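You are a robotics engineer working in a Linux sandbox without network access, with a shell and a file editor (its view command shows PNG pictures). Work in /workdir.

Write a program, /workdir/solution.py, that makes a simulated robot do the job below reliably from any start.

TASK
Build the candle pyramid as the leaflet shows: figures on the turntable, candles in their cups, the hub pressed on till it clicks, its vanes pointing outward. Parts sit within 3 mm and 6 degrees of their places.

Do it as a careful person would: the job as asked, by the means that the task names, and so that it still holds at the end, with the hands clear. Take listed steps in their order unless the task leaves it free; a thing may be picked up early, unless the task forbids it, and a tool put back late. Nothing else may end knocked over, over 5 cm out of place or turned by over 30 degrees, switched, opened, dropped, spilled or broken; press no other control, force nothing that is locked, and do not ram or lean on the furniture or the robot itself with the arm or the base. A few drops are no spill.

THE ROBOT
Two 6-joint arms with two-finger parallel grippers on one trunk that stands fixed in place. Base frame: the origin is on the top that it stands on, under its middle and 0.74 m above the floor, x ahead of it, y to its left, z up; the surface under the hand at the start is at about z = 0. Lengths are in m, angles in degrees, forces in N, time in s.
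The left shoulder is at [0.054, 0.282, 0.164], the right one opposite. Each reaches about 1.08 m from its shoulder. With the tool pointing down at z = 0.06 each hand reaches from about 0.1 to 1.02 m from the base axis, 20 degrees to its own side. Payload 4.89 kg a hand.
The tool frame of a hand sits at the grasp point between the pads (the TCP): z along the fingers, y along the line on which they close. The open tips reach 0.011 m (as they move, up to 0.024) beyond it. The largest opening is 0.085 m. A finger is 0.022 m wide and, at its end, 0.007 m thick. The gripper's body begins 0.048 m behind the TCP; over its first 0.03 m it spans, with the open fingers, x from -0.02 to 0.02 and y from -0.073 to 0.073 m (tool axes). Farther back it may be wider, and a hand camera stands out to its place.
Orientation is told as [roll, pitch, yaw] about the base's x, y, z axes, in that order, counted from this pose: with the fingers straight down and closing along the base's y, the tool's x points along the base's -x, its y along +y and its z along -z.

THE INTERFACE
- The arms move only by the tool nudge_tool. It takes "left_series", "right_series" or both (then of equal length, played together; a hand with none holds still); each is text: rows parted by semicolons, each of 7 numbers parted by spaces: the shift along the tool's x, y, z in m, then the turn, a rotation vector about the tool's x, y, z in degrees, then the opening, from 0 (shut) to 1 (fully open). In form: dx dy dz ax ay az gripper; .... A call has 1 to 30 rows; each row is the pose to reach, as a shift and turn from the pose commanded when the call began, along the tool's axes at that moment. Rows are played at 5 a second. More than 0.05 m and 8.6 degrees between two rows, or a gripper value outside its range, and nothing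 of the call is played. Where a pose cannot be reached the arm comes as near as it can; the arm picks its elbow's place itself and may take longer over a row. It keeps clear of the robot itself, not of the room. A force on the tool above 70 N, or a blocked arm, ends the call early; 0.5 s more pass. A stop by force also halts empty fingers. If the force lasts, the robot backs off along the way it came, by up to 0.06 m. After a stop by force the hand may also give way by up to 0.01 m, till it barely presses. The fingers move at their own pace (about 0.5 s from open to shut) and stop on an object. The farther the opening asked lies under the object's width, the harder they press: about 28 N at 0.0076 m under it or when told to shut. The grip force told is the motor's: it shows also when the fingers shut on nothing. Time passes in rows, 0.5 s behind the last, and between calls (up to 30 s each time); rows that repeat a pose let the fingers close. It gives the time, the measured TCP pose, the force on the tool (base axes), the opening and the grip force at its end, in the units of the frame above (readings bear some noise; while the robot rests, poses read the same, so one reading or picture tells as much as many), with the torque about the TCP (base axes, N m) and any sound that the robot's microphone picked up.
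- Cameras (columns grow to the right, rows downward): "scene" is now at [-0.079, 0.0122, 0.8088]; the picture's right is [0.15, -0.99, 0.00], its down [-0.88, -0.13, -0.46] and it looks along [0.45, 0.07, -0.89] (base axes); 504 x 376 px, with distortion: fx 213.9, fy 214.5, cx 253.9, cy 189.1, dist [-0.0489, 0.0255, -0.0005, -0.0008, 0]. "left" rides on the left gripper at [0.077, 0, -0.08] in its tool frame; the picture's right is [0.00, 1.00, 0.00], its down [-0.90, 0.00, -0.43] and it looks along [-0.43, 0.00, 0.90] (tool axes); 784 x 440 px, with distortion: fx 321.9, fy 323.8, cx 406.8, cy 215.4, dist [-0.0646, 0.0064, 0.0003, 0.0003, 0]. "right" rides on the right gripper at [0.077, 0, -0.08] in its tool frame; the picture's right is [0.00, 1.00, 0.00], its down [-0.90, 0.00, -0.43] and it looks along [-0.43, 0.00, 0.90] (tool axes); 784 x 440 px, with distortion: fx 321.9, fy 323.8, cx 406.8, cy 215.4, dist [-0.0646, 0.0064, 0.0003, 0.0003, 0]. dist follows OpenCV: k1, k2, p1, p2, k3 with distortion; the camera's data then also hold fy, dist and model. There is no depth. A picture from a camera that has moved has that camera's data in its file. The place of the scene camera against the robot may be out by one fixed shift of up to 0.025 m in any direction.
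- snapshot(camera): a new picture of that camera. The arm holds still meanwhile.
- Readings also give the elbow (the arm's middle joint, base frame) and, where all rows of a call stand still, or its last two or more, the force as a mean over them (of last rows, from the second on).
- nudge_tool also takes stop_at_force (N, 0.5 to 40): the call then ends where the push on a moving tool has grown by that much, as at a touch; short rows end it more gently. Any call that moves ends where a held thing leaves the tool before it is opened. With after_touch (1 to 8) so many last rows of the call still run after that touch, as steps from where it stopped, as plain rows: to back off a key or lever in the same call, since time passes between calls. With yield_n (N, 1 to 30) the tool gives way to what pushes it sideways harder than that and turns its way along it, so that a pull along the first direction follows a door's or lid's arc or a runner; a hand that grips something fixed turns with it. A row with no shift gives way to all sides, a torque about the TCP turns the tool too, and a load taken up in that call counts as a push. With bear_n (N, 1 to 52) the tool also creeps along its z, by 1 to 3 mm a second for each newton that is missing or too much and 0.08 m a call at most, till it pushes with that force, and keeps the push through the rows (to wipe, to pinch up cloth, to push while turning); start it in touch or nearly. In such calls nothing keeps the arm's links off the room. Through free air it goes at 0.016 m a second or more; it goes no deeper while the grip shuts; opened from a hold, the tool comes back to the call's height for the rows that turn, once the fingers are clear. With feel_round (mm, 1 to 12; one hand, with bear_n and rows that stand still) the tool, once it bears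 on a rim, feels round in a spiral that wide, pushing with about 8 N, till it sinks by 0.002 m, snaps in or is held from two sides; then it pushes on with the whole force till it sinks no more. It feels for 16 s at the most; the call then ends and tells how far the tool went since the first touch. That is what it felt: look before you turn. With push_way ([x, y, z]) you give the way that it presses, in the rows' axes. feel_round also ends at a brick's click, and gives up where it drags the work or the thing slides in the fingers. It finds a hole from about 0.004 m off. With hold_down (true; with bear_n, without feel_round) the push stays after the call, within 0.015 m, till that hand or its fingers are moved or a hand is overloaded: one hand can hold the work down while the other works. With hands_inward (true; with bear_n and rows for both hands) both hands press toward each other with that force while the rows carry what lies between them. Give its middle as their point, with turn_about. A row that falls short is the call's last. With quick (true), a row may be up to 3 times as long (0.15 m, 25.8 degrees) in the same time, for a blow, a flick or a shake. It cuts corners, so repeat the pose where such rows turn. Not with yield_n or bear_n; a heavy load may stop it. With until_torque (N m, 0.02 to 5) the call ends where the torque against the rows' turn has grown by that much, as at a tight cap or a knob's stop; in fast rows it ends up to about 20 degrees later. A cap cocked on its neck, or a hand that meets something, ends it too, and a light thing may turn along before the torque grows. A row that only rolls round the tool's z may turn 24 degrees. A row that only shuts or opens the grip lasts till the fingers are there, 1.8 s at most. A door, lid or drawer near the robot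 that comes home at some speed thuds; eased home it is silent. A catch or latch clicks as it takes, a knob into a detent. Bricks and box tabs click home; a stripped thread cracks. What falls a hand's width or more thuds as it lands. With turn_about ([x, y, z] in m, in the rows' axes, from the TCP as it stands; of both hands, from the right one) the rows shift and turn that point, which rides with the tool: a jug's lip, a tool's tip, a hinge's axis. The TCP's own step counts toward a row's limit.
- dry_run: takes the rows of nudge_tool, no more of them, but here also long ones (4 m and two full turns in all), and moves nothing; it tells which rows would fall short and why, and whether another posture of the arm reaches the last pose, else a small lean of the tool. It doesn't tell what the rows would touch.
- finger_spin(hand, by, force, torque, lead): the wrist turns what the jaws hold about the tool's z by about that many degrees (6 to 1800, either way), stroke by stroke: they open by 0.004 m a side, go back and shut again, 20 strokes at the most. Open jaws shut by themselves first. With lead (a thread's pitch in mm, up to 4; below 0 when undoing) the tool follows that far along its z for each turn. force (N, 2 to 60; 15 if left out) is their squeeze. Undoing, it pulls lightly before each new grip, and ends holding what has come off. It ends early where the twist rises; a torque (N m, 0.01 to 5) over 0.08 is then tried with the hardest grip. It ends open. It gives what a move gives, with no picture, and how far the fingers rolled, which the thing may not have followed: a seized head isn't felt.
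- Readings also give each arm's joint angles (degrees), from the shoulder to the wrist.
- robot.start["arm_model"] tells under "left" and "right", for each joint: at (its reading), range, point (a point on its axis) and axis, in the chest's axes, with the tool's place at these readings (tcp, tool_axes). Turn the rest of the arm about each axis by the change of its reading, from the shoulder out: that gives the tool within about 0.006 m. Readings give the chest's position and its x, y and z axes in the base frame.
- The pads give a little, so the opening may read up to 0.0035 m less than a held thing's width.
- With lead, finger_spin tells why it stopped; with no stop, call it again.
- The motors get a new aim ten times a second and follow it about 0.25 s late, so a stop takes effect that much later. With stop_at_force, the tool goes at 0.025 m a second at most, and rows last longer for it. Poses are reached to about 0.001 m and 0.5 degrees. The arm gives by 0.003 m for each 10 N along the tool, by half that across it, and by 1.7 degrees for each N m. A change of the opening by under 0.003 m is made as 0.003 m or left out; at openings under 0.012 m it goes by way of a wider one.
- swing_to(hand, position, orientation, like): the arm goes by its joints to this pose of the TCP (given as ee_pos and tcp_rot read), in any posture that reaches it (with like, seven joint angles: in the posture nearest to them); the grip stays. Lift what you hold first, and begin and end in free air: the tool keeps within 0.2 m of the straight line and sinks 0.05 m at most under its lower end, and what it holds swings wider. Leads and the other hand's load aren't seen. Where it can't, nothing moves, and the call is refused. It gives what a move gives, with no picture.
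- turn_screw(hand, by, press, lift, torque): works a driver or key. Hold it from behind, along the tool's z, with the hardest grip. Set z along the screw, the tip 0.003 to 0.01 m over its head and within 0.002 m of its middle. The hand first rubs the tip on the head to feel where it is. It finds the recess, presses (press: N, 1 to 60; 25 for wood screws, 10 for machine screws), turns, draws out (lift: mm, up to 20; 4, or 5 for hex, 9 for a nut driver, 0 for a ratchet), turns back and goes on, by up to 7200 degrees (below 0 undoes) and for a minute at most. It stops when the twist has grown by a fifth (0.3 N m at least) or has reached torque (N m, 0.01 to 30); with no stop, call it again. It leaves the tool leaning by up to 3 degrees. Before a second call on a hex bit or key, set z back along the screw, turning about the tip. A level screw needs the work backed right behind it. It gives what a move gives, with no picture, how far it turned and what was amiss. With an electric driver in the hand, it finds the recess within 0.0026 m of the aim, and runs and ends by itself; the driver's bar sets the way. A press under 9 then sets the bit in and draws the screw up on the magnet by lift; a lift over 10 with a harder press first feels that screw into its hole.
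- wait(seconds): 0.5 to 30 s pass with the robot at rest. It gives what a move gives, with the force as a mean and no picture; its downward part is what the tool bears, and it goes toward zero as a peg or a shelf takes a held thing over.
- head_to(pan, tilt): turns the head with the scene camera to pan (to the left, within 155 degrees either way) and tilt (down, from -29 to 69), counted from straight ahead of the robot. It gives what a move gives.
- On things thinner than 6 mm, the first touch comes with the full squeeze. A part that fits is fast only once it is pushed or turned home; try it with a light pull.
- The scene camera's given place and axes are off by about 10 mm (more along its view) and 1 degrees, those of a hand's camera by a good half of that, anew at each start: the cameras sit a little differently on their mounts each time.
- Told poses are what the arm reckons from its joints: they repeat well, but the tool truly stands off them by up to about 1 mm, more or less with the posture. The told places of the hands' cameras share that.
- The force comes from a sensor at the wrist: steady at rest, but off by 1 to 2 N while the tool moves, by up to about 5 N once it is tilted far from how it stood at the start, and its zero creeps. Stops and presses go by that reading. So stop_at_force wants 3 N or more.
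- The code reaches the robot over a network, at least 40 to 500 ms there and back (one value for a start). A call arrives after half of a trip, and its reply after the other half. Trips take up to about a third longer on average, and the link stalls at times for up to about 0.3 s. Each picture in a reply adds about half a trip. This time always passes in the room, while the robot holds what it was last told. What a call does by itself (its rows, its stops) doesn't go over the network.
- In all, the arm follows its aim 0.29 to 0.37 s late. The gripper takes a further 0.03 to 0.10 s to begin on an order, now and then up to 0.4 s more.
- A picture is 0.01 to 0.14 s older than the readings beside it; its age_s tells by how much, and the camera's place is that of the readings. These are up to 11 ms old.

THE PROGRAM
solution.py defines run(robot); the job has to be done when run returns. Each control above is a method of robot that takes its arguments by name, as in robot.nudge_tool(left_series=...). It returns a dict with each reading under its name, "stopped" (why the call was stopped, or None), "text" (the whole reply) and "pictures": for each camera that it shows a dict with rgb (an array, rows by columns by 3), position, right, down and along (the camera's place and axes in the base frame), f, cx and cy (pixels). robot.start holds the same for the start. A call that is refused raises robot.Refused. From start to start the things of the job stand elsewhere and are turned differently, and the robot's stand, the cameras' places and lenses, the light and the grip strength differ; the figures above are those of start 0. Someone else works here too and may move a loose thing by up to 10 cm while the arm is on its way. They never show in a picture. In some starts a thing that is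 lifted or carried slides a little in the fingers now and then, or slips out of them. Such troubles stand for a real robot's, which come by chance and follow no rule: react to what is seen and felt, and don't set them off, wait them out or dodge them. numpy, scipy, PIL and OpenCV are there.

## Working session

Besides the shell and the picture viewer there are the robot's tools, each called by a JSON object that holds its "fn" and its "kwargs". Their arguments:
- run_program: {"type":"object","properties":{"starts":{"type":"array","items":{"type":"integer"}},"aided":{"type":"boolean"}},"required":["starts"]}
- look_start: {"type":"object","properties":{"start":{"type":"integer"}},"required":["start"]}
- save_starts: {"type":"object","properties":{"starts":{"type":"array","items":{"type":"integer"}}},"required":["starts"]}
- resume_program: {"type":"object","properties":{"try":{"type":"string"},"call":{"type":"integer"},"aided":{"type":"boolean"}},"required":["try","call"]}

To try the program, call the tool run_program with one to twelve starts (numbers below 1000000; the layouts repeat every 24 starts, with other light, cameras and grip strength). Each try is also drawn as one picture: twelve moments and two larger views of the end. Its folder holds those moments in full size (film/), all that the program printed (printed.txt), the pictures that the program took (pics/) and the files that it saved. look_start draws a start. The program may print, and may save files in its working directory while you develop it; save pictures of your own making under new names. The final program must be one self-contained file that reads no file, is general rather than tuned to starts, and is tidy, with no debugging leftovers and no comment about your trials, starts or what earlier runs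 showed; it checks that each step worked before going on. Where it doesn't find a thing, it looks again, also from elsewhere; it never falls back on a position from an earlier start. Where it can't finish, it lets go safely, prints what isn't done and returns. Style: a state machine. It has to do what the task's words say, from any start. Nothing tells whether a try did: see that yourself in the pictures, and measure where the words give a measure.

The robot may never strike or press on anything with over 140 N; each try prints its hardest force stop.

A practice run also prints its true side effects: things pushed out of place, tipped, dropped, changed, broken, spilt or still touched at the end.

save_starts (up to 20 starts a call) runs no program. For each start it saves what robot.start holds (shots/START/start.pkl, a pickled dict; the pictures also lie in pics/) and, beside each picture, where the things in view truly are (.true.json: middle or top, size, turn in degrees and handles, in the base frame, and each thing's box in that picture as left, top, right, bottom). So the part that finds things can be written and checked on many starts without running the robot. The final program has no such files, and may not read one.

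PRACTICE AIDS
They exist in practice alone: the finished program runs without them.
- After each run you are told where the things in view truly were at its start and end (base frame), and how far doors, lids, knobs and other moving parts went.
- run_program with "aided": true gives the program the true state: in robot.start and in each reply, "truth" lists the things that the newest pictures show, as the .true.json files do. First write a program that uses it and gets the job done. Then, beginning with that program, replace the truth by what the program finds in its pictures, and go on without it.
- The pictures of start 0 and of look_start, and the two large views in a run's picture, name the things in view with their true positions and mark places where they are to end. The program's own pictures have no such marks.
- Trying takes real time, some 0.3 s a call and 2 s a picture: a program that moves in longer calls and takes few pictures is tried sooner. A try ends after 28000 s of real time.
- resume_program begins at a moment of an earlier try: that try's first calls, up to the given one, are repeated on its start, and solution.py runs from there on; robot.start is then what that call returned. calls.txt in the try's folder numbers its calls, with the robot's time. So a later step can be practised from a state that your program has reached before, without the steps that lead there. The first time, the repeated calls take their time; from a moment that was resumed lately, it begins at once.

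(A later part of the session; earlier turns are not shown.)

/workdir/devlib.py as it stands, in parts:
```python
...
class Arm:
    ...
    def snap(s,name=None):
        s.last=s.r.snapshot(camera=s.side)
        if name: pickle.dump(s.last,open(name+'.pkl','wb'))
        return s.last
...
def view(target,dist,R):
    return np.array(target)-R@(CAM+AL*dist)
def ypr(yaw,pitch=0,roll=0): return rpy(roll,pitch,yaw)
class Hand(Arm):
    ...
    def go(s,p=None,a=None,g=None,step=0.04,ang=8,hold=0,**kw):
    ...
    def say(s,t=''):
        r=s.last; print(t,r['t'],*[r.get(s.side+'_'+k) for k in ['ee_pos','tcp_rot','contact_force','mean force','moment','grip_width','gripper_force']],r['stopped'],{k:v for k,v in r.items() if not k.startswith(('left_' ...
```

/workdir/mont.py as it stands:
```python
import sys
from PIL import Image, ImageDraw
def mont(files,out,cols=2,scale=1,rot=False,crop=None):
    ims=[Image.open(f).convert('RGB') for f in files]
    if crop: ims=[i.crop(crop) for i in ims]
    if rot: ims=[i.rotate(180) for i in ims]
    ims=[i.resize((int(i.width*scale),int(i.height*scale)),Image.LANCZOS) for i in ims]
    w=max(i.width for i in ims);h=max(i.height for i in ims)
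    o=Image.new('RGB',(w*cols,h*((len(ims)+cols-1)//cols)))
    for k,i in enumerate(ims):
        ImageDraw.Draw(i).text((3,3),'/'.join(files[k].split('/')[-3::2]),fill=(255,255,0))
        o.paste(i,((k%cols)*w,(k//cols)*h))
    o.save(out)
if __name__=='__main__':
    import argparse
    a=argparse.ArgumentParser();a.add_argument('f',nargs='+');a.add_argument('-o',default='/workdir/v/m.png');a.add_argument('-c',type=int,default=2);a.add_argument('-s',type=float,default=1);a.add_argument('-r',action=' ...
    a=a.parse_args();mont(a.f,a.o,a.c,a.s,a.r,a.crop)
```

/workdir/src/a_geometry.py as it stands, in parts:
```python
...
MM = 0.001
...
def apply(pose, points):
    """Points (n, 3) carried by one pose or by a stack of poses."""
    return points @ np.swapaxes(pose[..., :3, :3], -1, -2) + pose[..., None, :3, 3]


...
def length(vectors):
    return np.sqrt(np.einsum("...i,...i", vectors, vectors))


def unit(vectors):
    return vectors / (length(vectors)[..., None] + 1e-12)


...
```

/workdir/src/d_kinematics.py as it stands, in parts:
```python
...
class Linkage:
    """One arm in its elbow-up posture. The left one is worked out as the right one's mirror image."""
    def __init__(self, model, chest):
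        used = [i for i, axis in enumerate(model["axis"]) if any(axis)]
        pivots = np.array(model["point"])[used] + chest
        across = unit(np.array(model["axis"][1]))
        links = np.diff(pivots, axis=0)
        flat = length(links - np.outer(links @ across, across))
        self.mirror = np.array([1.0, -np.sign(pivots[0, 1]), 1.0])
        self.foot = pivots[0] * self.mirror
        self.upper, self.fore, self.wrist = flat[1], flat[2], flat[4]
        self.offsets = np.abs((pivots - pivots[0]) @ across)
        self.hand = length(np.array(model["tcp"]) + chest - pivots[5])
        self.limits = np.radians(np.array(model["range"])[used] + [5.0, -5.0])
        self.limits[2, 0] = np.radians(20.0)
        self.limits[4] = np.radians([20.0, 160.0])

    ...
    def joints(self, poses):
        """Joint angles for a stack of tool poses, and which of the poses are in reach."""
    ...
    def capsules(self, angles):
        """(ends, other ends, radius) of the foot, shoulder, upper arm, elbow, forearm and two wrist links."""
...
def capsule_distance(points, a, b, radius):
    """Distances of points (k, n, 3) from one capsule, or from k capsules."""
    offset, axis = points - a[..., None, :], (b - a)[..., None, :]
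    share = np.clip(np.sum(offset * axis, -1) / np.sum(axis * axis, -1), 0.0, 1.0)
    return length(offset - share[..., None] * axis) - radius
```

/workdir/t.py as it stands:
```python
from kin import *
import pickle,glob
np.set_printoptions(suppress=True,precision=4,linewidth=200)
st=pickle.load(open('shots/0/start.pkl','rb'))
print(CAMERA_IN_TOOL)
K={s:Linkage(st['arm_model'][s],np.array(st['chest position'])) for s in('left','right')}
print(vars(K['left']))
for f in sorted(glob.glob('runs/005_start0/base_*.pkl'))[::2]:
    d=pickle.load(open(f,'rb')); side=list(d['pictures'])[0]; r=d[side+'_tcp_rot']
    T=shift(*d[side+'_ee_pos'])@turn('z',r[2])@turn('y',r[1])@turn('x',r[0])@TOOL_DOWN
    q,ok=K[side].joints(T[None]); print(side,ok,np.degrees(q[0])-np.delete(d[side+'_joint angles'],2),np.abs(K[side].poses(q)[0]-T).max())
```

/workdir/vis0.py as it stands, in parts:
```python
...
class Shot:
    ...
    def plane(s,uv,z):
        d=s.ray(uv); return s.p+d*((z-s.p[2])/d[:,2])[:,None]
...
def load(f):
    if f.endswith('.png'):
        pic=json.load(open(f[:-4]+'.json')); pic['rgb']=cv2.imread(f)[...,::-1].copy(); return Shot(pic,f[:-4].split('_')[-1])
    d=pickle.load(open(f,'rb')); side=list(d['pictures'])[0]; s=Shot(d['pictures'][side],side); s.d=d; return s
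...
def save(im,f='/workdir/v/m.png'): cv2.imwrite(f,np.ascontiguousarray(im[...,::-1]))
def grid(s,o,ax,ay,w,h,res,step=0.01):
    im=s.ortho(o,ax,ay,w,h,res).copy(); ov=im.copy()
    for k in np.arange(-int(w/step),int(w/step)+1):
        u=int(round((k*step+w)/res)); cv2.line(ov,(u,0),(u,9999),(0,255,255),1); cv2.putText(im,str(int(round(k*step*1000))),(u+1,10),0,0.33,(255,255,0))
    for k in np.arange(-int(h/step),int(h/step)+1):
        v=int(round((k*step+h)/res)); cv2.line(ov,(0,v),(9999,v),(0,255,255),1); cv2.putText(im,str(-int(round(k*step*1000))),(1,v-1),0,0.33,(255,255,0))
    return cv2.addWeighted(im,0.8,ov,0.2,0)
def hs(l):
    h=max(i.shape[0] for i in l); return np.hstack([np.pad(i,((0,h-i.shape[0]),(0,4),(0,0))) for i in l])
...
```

{"fn": "run_program", "kwargs": {"starts": [0]}}

```text
start 0: the program ran to its end; ended at 79 s after 683 calls; force stops 0; side effects: none; picture: runs/009_start0/film.png
truly, at the start (base frame, m): pyramid base middle [0.281, 0.045, 0.017], turned 9.0 degrees; turntable middle [0.26, 0.225, 0.108], turned -90.0 degrees; snowman middle [0.237, 0.323, 0.023], turned -175.0 degrees; turned post middle [0.391, 0.431, 0.093], turned -74.0 degrees; turned post middle [0.403, 0.387, 0.093], turned -74.0 degrees; small candle middle [0.415, 0.343, 0.044], turned -74.0 degrees; small candle middle [0.428, 0.298, 0.044], turned -74.0 degrees; small candle middle [0.44, 0.254, 0.044], turned -74.0 degrees; small candle middle [0.452, 0.21, 0.044], turned -74.0 degrees; crossbar middle [0.353, -0.367, 0.006], turned -53.0 degrees; fan vane middle [0.256, -0.165, 0.018], turned -28.0 degrees; fan vane middle [0.228, -0.22, 0.018], turned -28.0 degrees; fan vane middle [0.199, -0.275, 0.018], turned -28.0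 degrees; fan vane middle [0.542, -0.095, 0.018], turned -22.0 degrees; fan vane middle [0.519, -0.153, 0.018], turned -22.0 degrees; fan vane middle [0.496, -0.21, 0.018], turned -21.0 degrees
truly, at the end (base frame, m): pyramid base middle [0.281, 0.045, 0.017], turned 9.0 degrees; turntable middle [0.26, 0.225, 0.108], turned -90.0 degrees; turned fir middle [0.176, 0.497, 0.028], turned 179.0 degrees; snowman middle [0.237, 0.323, 0.023], turned -175.0 degrees; turned post middle [0.391, 0.431, 0.093], turned -74.0 degrees; turned post middle [0.403, 0.387, 0.093], turned -74.0 degrees; small candle middle [0.415, 0.343, 0.044], turned -74.0 degrees; small candle middle [0.428, 0.298, 0.044], turned -74.0 degrees; small candle middle [0.44, 0.254, 0.044], turned -74.0 degrees; small candle middle [0.452, 0.21, 0.044], turned -74.0 degrees; crossbar middle [0.353, -0.367, 0.006], turned -53.0 degrees; fan vane middle [0.256, -0.165, 0.018], turned -28.0 degrees; fan vane middle [0.228, -0.22, 0.018], turned -28.0 degrees; fan vane middle [0.199, -0.275, 0.018], turned -28.0 degrees; fan vane middle [0.542, -0.095, 0.018], turned -22.0 degrees; fan vane middle [0.519, -0.153, 0.018], turned -22.0 degrees
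129.9436173439026
```

```bash
cd /workdir && python3 - <<'EOF'
s=open('src/d_kinematics.py').read()
s=s.replace("""        self.upper, self.fore, self.wrist = flat[1], flat[2], flat[4]
""","""        self.upper, self.fore = flat[1], flat[2]
        self.wrist = abs(links[4] @ axes[4])
""").replace("""        across = unit(np.array(model["axis"][1]))
""","""        axes = unit(np.array(model["axis"])[used])
        across = axes[1]
""").replace("""length(np.array(model["tcp"]) + chest - pivots[5])""","""abs((np.array(model["tcp"]) + chest - pivots[4]) @ axes[5])""")
open('src/d_kinematics.py','w').write(s)
EOF
cat src/a_geometry.py src/d_kinematics.py > kin.py; python3 t.py | tail -4; cat > t2.py <<'EOF'
from kin import *
import pickle,re,collections
np.set_printoptions(suppress=True,precision=0,linewidth=200)
st=pickle.load(open('shots/0/start.pkl','rb'))
K={s:Linkage(st['arm_model'][s],np.array(st['chest position'])) for s in('left','right')}
def box(x0,x1,y0,y1,z0,z1):
    g=np.stack(np.meshgrid(*[np.linspace(a,b,int((b-a)/8)+2) for a,b in((x0,x1),(y0,y1),(z0,z1))]),-1).reshape(-1,3); return g*MM
def cyl(r,z0,z1):
    a,z=np.meshgrid(np.arange(24)/24*6.283,np.linspace(z0,z1,15)); return np.c_[r*np.cos(a.ravel()),r*np.sin(a.ravel()),z.ravel()]*MM
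H=dict(fing=np.r_[box(-11,11,42,56,-27,11),box(-11,11,-56,-42,-27,11)],link=np.r_[box(-18,18,-73,73,-78,-27),box(-20,20,-43,43,-100,-48)],cam=box(62,102,-17,17,-118,-80),rear=box(-55,-30,-17,17,-125,-82),body=cyl(39,-200,-100))
out=pickle.load(open('runs/009_start0/dry.pkl','rb'))
names='foot shoulder upper elbow fore w1 w2'.split()
why=collections.Counter(); R=collections.defaultdict(list); OK=collections.defaultdict(list)
for tag,side,P,O,text in out:
    m=re.search(r'\(row (\d+): ([^;]*);',text); row=int(m[1])-1 if m else 30
    why[tag,m[2] if m else 'ok']+=1
    k=K[side]; q,_=k.joints(P); caps=k.capsules(q); ko=K['left' if side=='right' else 'right']; oc=ko.capsules(ko.joints(O[None])[0])
    D={}
    pts={n:(apply(P,p),0) for n,p in H.items()}
    for i in (4,5,6):
        a,b,r=caps[i]; pts[names[i]]=(a[:,None]+np.linspace(0,1,20)[None,:,None]*(b-a)[:,None],r)
    for n,(p,r) in pts.items():
        for i in (0,1,2,4):
            if n=='fore' and i>1 or n in('w1','w2') and i==4: continue
            D[n,names[i]]=capsule_distance(p,*caps[i]).min(1)-r
        for i in range(7): D[n,'o_'+names[i]]=capsule_distance(p,*oc[i]).min(1)-r
        D[n,'pole']=capsule_distance(p,np.array([0,0,0.]),np.array([-0.0,0,0.8]),0).min(1)-r
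        if tag=='hands':
            from scipy.spatial import cKDTree
            D[n,'o_hand']=cKDTree(apply(O,np.concatenate(list(H.values())))).query(p)[0].min(1)-r
    key=min(D,key=lambda x:D[x][:row].min()); OK[tag,key[1]].append((round(D[key][:row].min()*1e3),key[0]))
    if m and 'joint' not in m[2]:
        key=min(D,key=lambda x:D[x][row]); R[tag,key[1]].append((round(D[key][row]*1e3),key[0]))
        if tag=='pole' and len(R[tag,key[1]])<25:
            p=pts[key[0]][0][row]; print(key,p[np.argmin(length(p[:,:2]))]*1e3,end='; ')
print(why)
for k in sorted(R): print('FAIL',k,len(R[k]),sorted(R[k])[::-1][:12])
for k in sorted(OK): print('OK',k,len(OK[k]),sorted(OK[k])[:8])
EOF
python3 t2.py
```

```text
right [ True] [-0.0476 -0.0879  0.0208 -0.0133 -0.0279  0.0526] 7.687600556138818e-14
right [ True] [-0.0586  0.015   0.0191  0.0192 -0.0068  0.0413] 7.525230438787389e-14
right [False] [-0.0171  0.0348 -0.0297 -0.0112 -0.0007  0.083 ] 7.777112287499222e-14
right [False] [ 0.0615  0.0451 -0.0229 -0.0639  0.088   0.0084] 7.56478213403966e-14
('w2', 'o_upper') [ 64. 100. 564.]; ('w2', 'pole') [-20.  50. 356.]; ('rear', 'o_shoulder') [138. 180. 140.]; ('cam', 'pole') [  0.   0. 167.]; ('cam', 'pole') [ 12.  -1. 196.]; ('body', 'pole') [  0.   1. 227.]; ('link', 'o_shoulder') [ 69.  79. 246.]; ('link', 'o_shoulder') [ 50.  89. 163.]; ('w1', 'pole') [ -3.   3. 332.]; ('link', 'o_upper') [ 79.  94. 283.]; ('link', 'pole') [  7. -12. 145.]; ('w2', 'o_upper') [ 59.  91. 550.]; ('w2', 'pole') [ 21.  -5. 488.]; ('w2', 'pole') [-12.  15. 358.]; ('w2', 'pole') [ 19.  -5. 527.]; ('w2', 'o_upper') [ 33.  79. 374.]; ('fing', 'pole') [23. -5. 70.]; ('w2', 'pole') [-14.   1. 389.]; ('cam', 'o_upper') [ 59. 202. 332.]; ('w2', 'pole') [-34.   3. 442.]; ('link', 'pole') [28. -2. 65.];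 ('w2', 'pole') [ 23.  -8. 362.]; ('w2', 'pole') [ -4.  -2. 348.]; ('link', 'pole') [  3.   0. 181.]; ('link', 'pole') [ 18.  -6. 106.]; ('w2', 'pole') [ -7.  -0. 350.]; ('w2', 'pole') [ -9.   2. 311.]; ('cam', 'pole') [ -1.  -1. 189.]; ('w1', 'pole') [ -4. -25. 476.]; ('w2', 'o_upper') [ 66. 163. 508.]; ('rear', 'pole') [  1.  -2. 197.]; ('w2', 'pole') [ -7.  25. 433.]; ('w2', 'pole') [  3.   1. 288.]; ('link', 'o_upper') [ 80.  92. 322.]; ('w2', 'o_upper') [ 70. 142. 416.]; ('w2', 'o_upper') [ 58. 123. 475.]; ('w2', 'o_upper') [ 66. 132. 427.]; Counter({('own', 'ok'): 227, ('hands', 'ok'): 120, ('pole', 'ok'): 71, ('shoulder', 'the arm would meet the other arm'): 58, ('pole', "the arm would meet the robot's body"): 42, ('own', "the arm would meet the robot's body"): 39, ('shoulder', 'ok'): 33, ('pole', 'joint 6 at its end (1 is at the shoulder)'): 23, ('hands', 'the arm would meet the other arm'): 19, ('own', 'joint 6 at its end (1 is at the shoulder)'): 14, ('pole', 'the arm would meet the other arm'): 14, ('hands', 'joint 6 at its end (1 is at the shoulder)'): 11, ('shoulder', 'joint 6 at its end (1 is at the shoulder)'): 8, ('shoulder', "the arm would meet the robot's body"): 1})
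FAIL ('hands', 'o_hand') 16 [(2, 'w2'), (1, 'link'), (1, 'body'), (1, 'body'), (1, 'body'), (1, 'body'), (0, 'w2'), (0, 'rear'), (0, 'link'), (0, 'cam'), (-2, 'w2'), (-8, 'w2')]
FAIL ('hands', 'o_w2') 3 [(-15, 'w2'), (-16, 'w2'), (-17, 'w2')]
FAIL ('own', 'fore') 3 [(103, 'body'), (85, 'body'), (77, 'rear')]
FAIL ('own', 'pole') 2 [(83, 'fore'), (58, 'fore')]
FAIL ('own', 'shoulder') 33 [(78, 'fing'), (72, 'fing'), (61, 'fing'), (52, 'fing'), (33, 'fing'), (22, 'fing'), (20, 'fing'), (20, 'fing'), (19, 'fing'), (19, 'fing'), (18, 'fing'), (18, 'fing')]
FAIL ('own', 'upper') 1 [(23, 'fing')]
FAIL ('pole', 'o_shoulder') 3 [(5, 'rear'), (3, 'link'), (-7, 'link')]
FAIL ('pole', 'o_upper') 10 [(25, 'link'), (24, 'w2'), (22, 'w2'), (5, 'link'), (-6, 'w2'), (-13, 'w2'), (-18, 'w2'), (-19, 'w2'), (-22, 'w2'), (-22, 'cam')]
FAIL ('pole', 'pole') 43 [(28, 'link'), (24, 'fing'), (19, 'link'), (18, 'fing'), (15, 'link'), (14, 'w2'), (14, 'link'), (14, 'link'), (12, 'cam'), (3, 'rear'), (3, 'link'), (3, 'link')]
FAIL ('shoulder', 'fore') 7 [(114, 'body'), (103, 'body'), (102, 'body'), (99, 'body'), (96, 'body'), (95, 'body'), (81, 'body')]
FAIL ('shoulder', 'o_shoulder') 29 [(17, 'rear'), (16, 'link'), (14, 'link'), (12, 'link'), (12, 'fing'), (12, 'body'), (11, 'link'), (11, 'link'), (11, 'cam'), (10, 'link'), (9, 'link'), (7, 'fing')]
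FAIL ('shoulder', 'o_upper') 21 [(17, 'fing'), (14, 'link'), (13, 'link'), (12, 'link'), (9, 'link'), (9, 'fing'), (5, 'cam'), (2, 'cam'), (1, 'cam'), (0, 'w2'), (-1, 'w2'), (-1, 'w2')]
FAIL ('shoulder', 'o_w2') 1 [(76, 'w2')]
FAIL ('shoulder', 'pole') 1 [(-15, 'w2')]
OK ('hands', 'fore') 8 [(94, 'body'), (94, 'body'), (94, 'body'), (95, 'body'), (95, 'body'), (95, 'body'), (95, 'body'), (95, 'body')]
OK ('hands', 'o_hand') 138 [(-4, 'w2'), (-3, 'w2'), (-2, 'w2'), (-1, 'w2'), (0, 'body'), (0, 'body'), (0, 'body'), (0, 'cam')]
OK ('hands', 'o_w2') 4 [(-7, 'w2'), (-6, 'w2'), (0, 'w2'), (1, 'w2')]
OK ('own', 'foot') 1 [(69, 'fing')]
OK ('own', 'fore') 148 [(16, 'cam'), (18, 'cam'), (22, 'cam'), (24, 'cam'), (31, 'cam'), (34, 'cam'), (35, 'cam'), (35, 'cam')]
OK ('own', 'pole') 5 [(28, 'w2'), (38, 'fore'), (42, 'fore'), (65, 'fore'), (88, 'fore')]
OK ('own', 'shoulder') 119 [(5, 'fing'), (9, 'fing'), (12, 'fing'), (14, 'fing'), (14, 'fing'), (14, 'fing'), (15, 'fing'), (15, 'fing')]
OK ('own', 'upper') 7 [(23, 'fing'), (26, 'fing'), (28, 'fing'), (36, 'fing'), (40, 'fing'), (65, 'fing'), (68, 'fing')]
OK ('pole', 'fore') 22 [(83, 'cam'), (89, 'body'), (91, 'body'), (91, 'body'), (92, 'body'), (93, 'body'), (93, 'body'), (93, 'body')]
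OK ('pole', 'o_shoulder') 9 [(13, 'link'), (13, 'rear'), (15, 'cam'), (19, 'rear'), (32, 'link'), (36, 'link'), (40, 'fing'), (51, 'link')]
OK ('pole', 'o_upper') 15 [(-5, 'cam'), (3, 'w2'), (3, 'w2'), (4, 'link'), (8, 'w2'), (12, 'w2'), (13, 'w2'), (13, 'w2')]
OK ('pole', 'pole') 104 [(-40, 'w2'), (-39, 'w2'), (-39, 'w2'), (-39, 'w2'), (-39, 'w2'), (-37, 'w2'), (-37, 'w2'), (-37, 'w2')]
OK ('shoulder', 'fore') 23 [(13, 'cam'), (26, 'cam'), (36, 'cam'), (64, 'cam'), (77, 'cam'), (81, 'body'), (87, 'body'), (89, 'body')]
OK ('shoulder', 'o_shoulder') 51 [(1, 'link'), (4, 'link'), (6, 'cam'), (6, 'cam'), (6, 'rear'), (9, 'cam'), (10, 'cam'), (11, 'link')]
OK ('shoulder', 'o_upper') 24 [(-2, 'cam'), (-1, 'cam'), (2, 'w2'), (4, 'link'), (5, 'cam'), (9, 'w2'), (11, 'link'), (13, 'link')]
OK ('shoulder', 'o_w2') 1 [(64, 'w2')]
OK ('shoulder', 'pole') 1 [(-15, 'w2')]
```

```bash
cd /workdir && python3 mont.py $(for s in 1 2 4 5 7 8 9 11 13 16 19 20 21 22 23; do echo shots/$s/pics/000_left.png shots/$s/pics/000_right.png; done) -c 5 -s 0.4 -o v/a.png
cat > t.py <<'EOF'
from vis0 import *
ims=[]
for k in (19,15,7):
    s=load(f'shots/{k}/pics/000_scene.png'); print(s.p)
    ims.append(grid(s,[0,0,0.4],[1,0,0],[0,0,-1],0.35,0.5,0.0016,0.1))
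save(hs(ims),'v/b.png')
for k in range(24):
    o=[]
    for c in('left','right'):
        s=load(f'shots/{k}/pics/000_{c}.png'); im=cv2.GaussianBlur(s.img,(0,0),1.5)+5
        m=(im[...,1]/np.sqrt(im[...,0]*im[...,2])>1.08)&(im[...,1]>60)&(im[...,1]>im[...,0])
        m=cv2.erode(m.astype(np.uint8),np.ones((3,3)))>0
        v,u=np.nonzero(m); P=s.plane(np.c_[u,v][::7],0)
        o+=[np.median(s.rgb[m],0),np.round([np.percentile(P[:,0],99.8),np.percentile(P[:,1],99.9 if c=='left' else 0.1)],2)]
    print(k,*o)
EOF
python3 t.py
```

```text
[-0.5456 -1.9516  0.7154]
[-0.1761 -0.8022  0.5392]
[-0.2243 -0.5057  0.668 ]
0 [115. 126. 110.] [0.74 0.65] [134. 151. 131.] [ 0.74 -0.56]
1 [91. 98. 86.] [0.77 0.51] [110. 124. 109.] [ 0.73 -0.68]
2 [ 99. 108.  94.] [0.72 0.61] [143. 154. 134.] [ 0.73 -0.58]
3 [118. 129. 112.] [0.74 0.53] [137. 153. 135.] [ 0.73 -0.66]
4 [139. 147. 125.] [0.74 0.52] [129. 137. 117.] [ 0.68 -0.65]
5 [111. 139. 130.] [0.87 0.54] [116. 128. 114.] [ 0.74 -0.66]
6 [135. 145. 127.] [0.86 0.53] [168. 185. 166.] [ 0.73 -0.66]
7 [153. 172. 151.] [0.74 0.64] [127. 137. 118.] [ 0.74 -0.57]
8 [129. 140. 122.] [0.73 0.62] [135. 149. 133.] [ 0.72 -0.55]
9 [ 98. 109. 100.] [0.74 0.54] [125. 160. 156.] [ 0.74 -0.67]
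10 [120. 129. 112.] [0.69 0.52] [141. 154. 133.] [ 0.68 -0.64]
11 [ 95. 106.  94.] [0.73 0.65] [124. 140. 123.] [ 0.73 -0.56]
12 [117. 130. 115.] [0.73 0.54] [148. 150. 125.] [ 0.73 -0.66]
13 [107. 122. 105.] [0.84 0.61] [126. 142. 124.] [ 0.74 -0.56]
14 [151. 164. 147.] [0.73 0.63] [146. 161. 147.] [ 0.72 -0.57]
15 [136. 148. 128.] [0.74 0.53] [139. 150. 128.] [ 0.74 -0.65]
16 [107. 123. 110.] [0.74 0.64] [125. 138. 120.] [ 0.73 -0.55]
17 [104. 113.  95.] [0.74 0.58] [151. 167. 148.] [ 0.73 -0.61]
18 [131. 147. 130.] [0.72 0.53] [116. 134. 123.] [ 0.74 -0.67]
19 [105. 116. 102.] [0.72 0.57] [127. 139. 121.] [ 0.72 -0.61]
20 [89. 95. 78.] [0.8  0.55] [162. 171. 146.] [ 0.73 -0.67]
21 [109. 117. 101.] [0.69 0.58] [162. 165. 142.] [ 0.67 -0.61]
22 [110. 123. 108.] [0.74 0.58] [128. 143. 127.] [ 0.72 -0.61]
23 [101. 110.  98.] [0.67 0.68] [111. 119. 102.] [ 0.69 -0.54]
```

View /workdir/v/a.png

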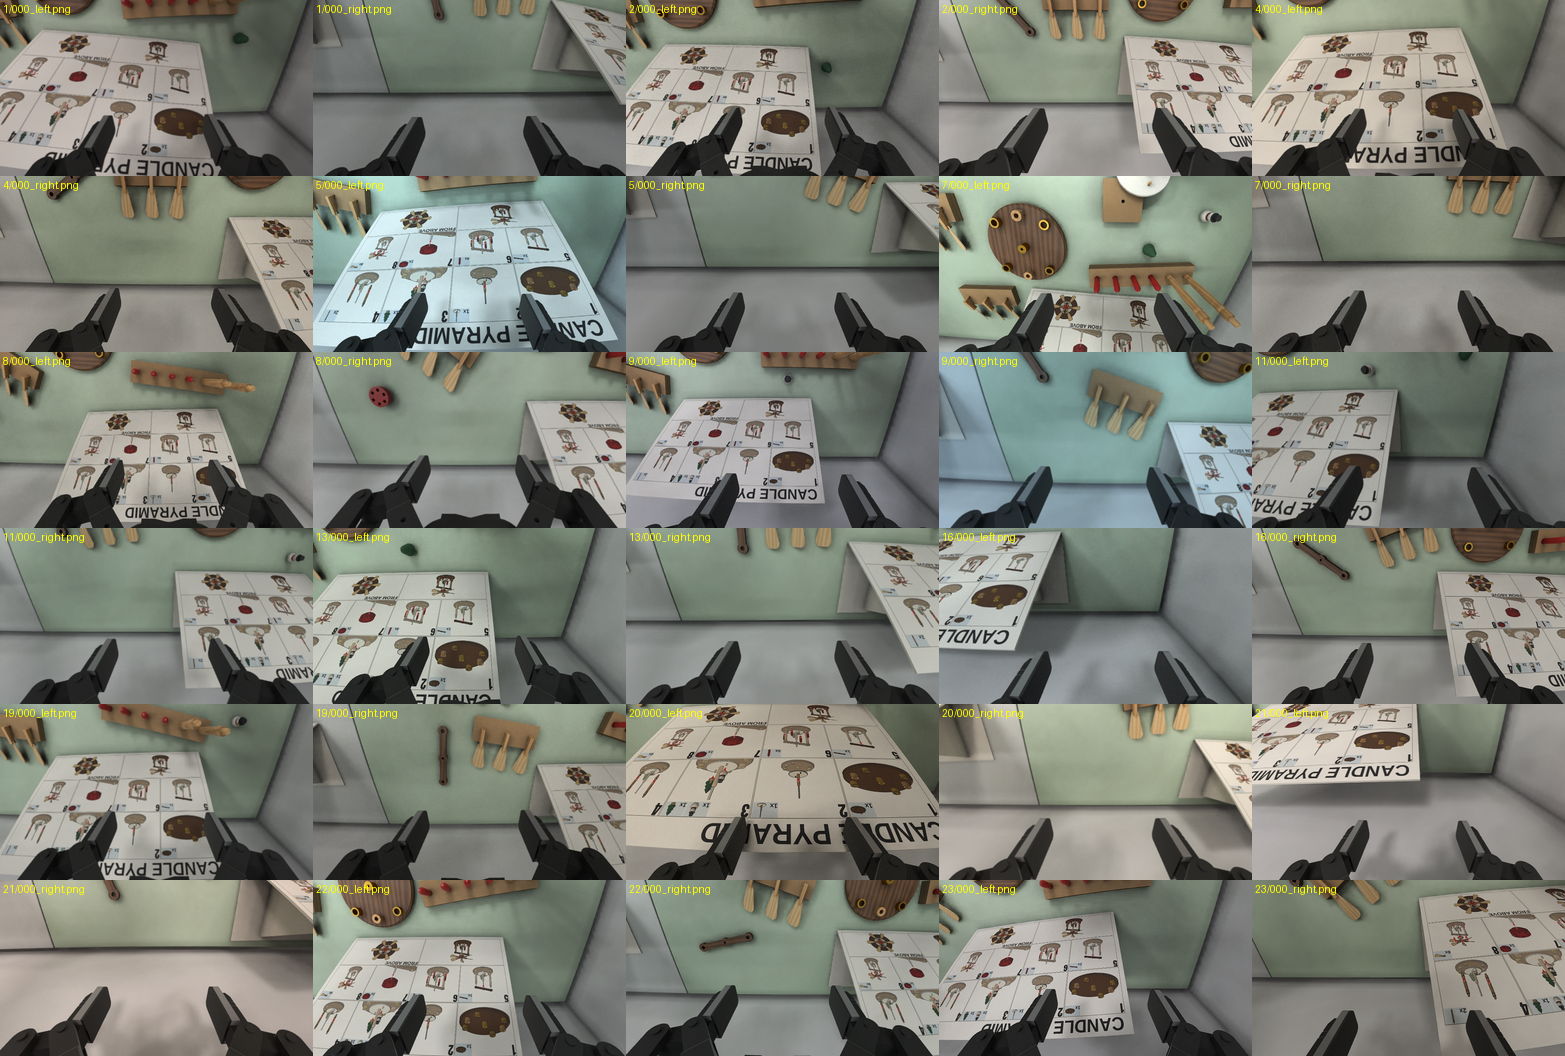

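View /workdir/v/b.png

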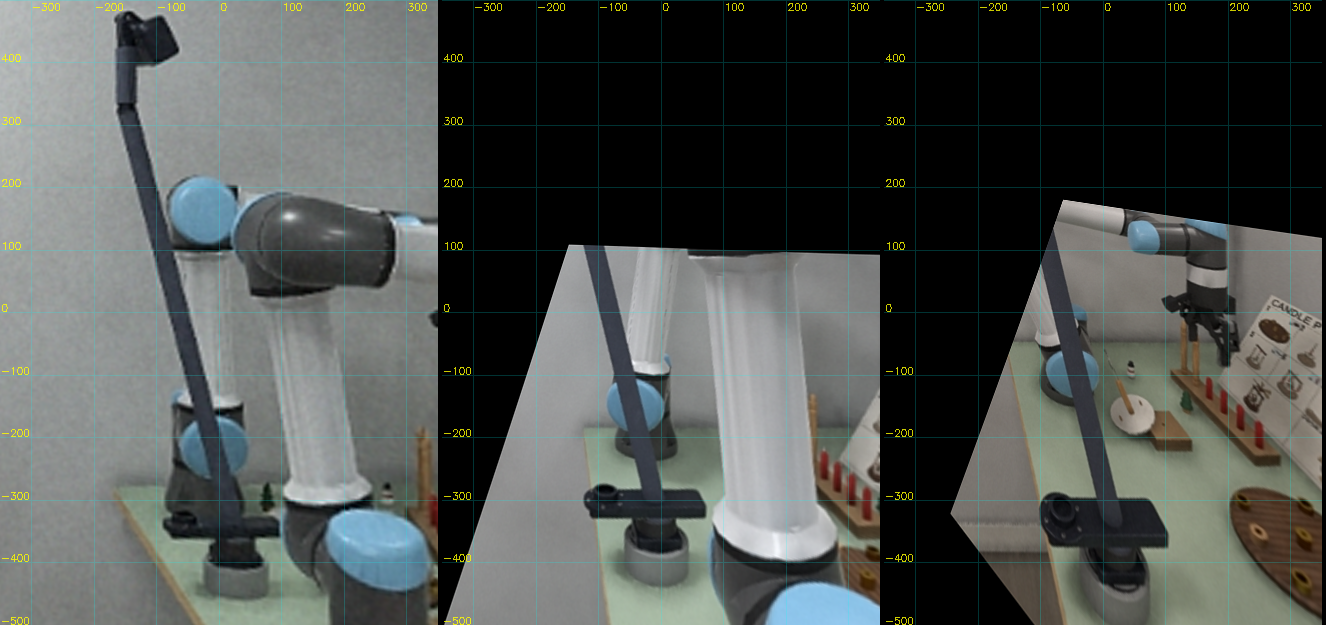

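```bash
cd /workdir && cat > solution.py <<'EOF'
import sys; sys.path.insert(0,'/workdir')
from devlib import *
def run(robot):
    L=Hand(robot,'left'); R=Hand(robot,'right')
    L.go([*L.p[:2],0.45]); R.go([*R.p[:2],0.45])
    n=[0]; truth={}
    def look(H,name,t,d,a):
        H.go(view(t,d,ypr(*a)),a,hold=2); r=H.snap(f'{n[0]:02d}_{name}_{H.side}'); n[0]+=1
        for t in r['truth']: truth[t['name']]=t['centre']
    look(R,'survey',[0.36,-0.36,0],0.5,[0,22]); look(R,'survey',[0.33,-0.08,0],0.5,[0,22]); look(R,'survey',[0.22,0.15,0],0.52,[75,0])
    B=[*truth['pyramid base'][:2],0.03]
    def cal(H,sg):
        look(H,'cal',B,0.42,[100*sg,0]);look(H,'cal',B,0.34,[170*sg,5]);look(H,'cal',B,0.36,[80*sg,-15]);look(H,'cal',B,0.33,[-20*sg,20])
    cal(R,1)
    R.go([0.4,-0.35,0.42],[0,0])
    look(L,'survey',[0.42,0.2,0],0.52,[0,12]); look(L,'survey',[0.3,0.35,0],0.52,[70,5])
    cal(L,-1)
    if abs(truth['turned fir'][0]-0.44)<0.002:
        for name,a in (('turned fir',[-90,0]),('snowman',[60,0])):
            p=[*truth[name][:2],0.03]; H,O=L,R
            H.go([p[0],p[1],0.36],a,0.5); H.go([p[0],p[1],0.1],hold=2);H.snap(name[-3:]+'_pre'); H.go(p,hold=1); H.go(g=0,hold=3); H.say(name)
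            H.go([p[0],p[1],0.36]); Q=np.array([0.36,0.0,0.36]); H.go(Q,[-90,0],hold=1); oa=[90,-64.5]
            O.go(view(Q-[0,0,0.015],0.25,ypr(*oa)),oa);O.go(view(Q-[0,0,0.015],0.15,ypr(*oa)),oa,hold=2); O.snap(name[-3:]+'_a'); H.snap(name[-3:]+'_own')
            H.go(Q+[0,0,0.01],[-90,-45],hold=2); O.snap(name[-3:]+'_c')
            O.go(view(Q,0.3,ypr(*oa)),oa)
            H.go([p[0],p[1],0.36],a); H.go([p[0],p[1],0.05]); H.go(p,step=0.005); H.go(g=0.5,hold=2); H.go([p[0],p[1],0.36])
EOF
```

```text
(no output)
```

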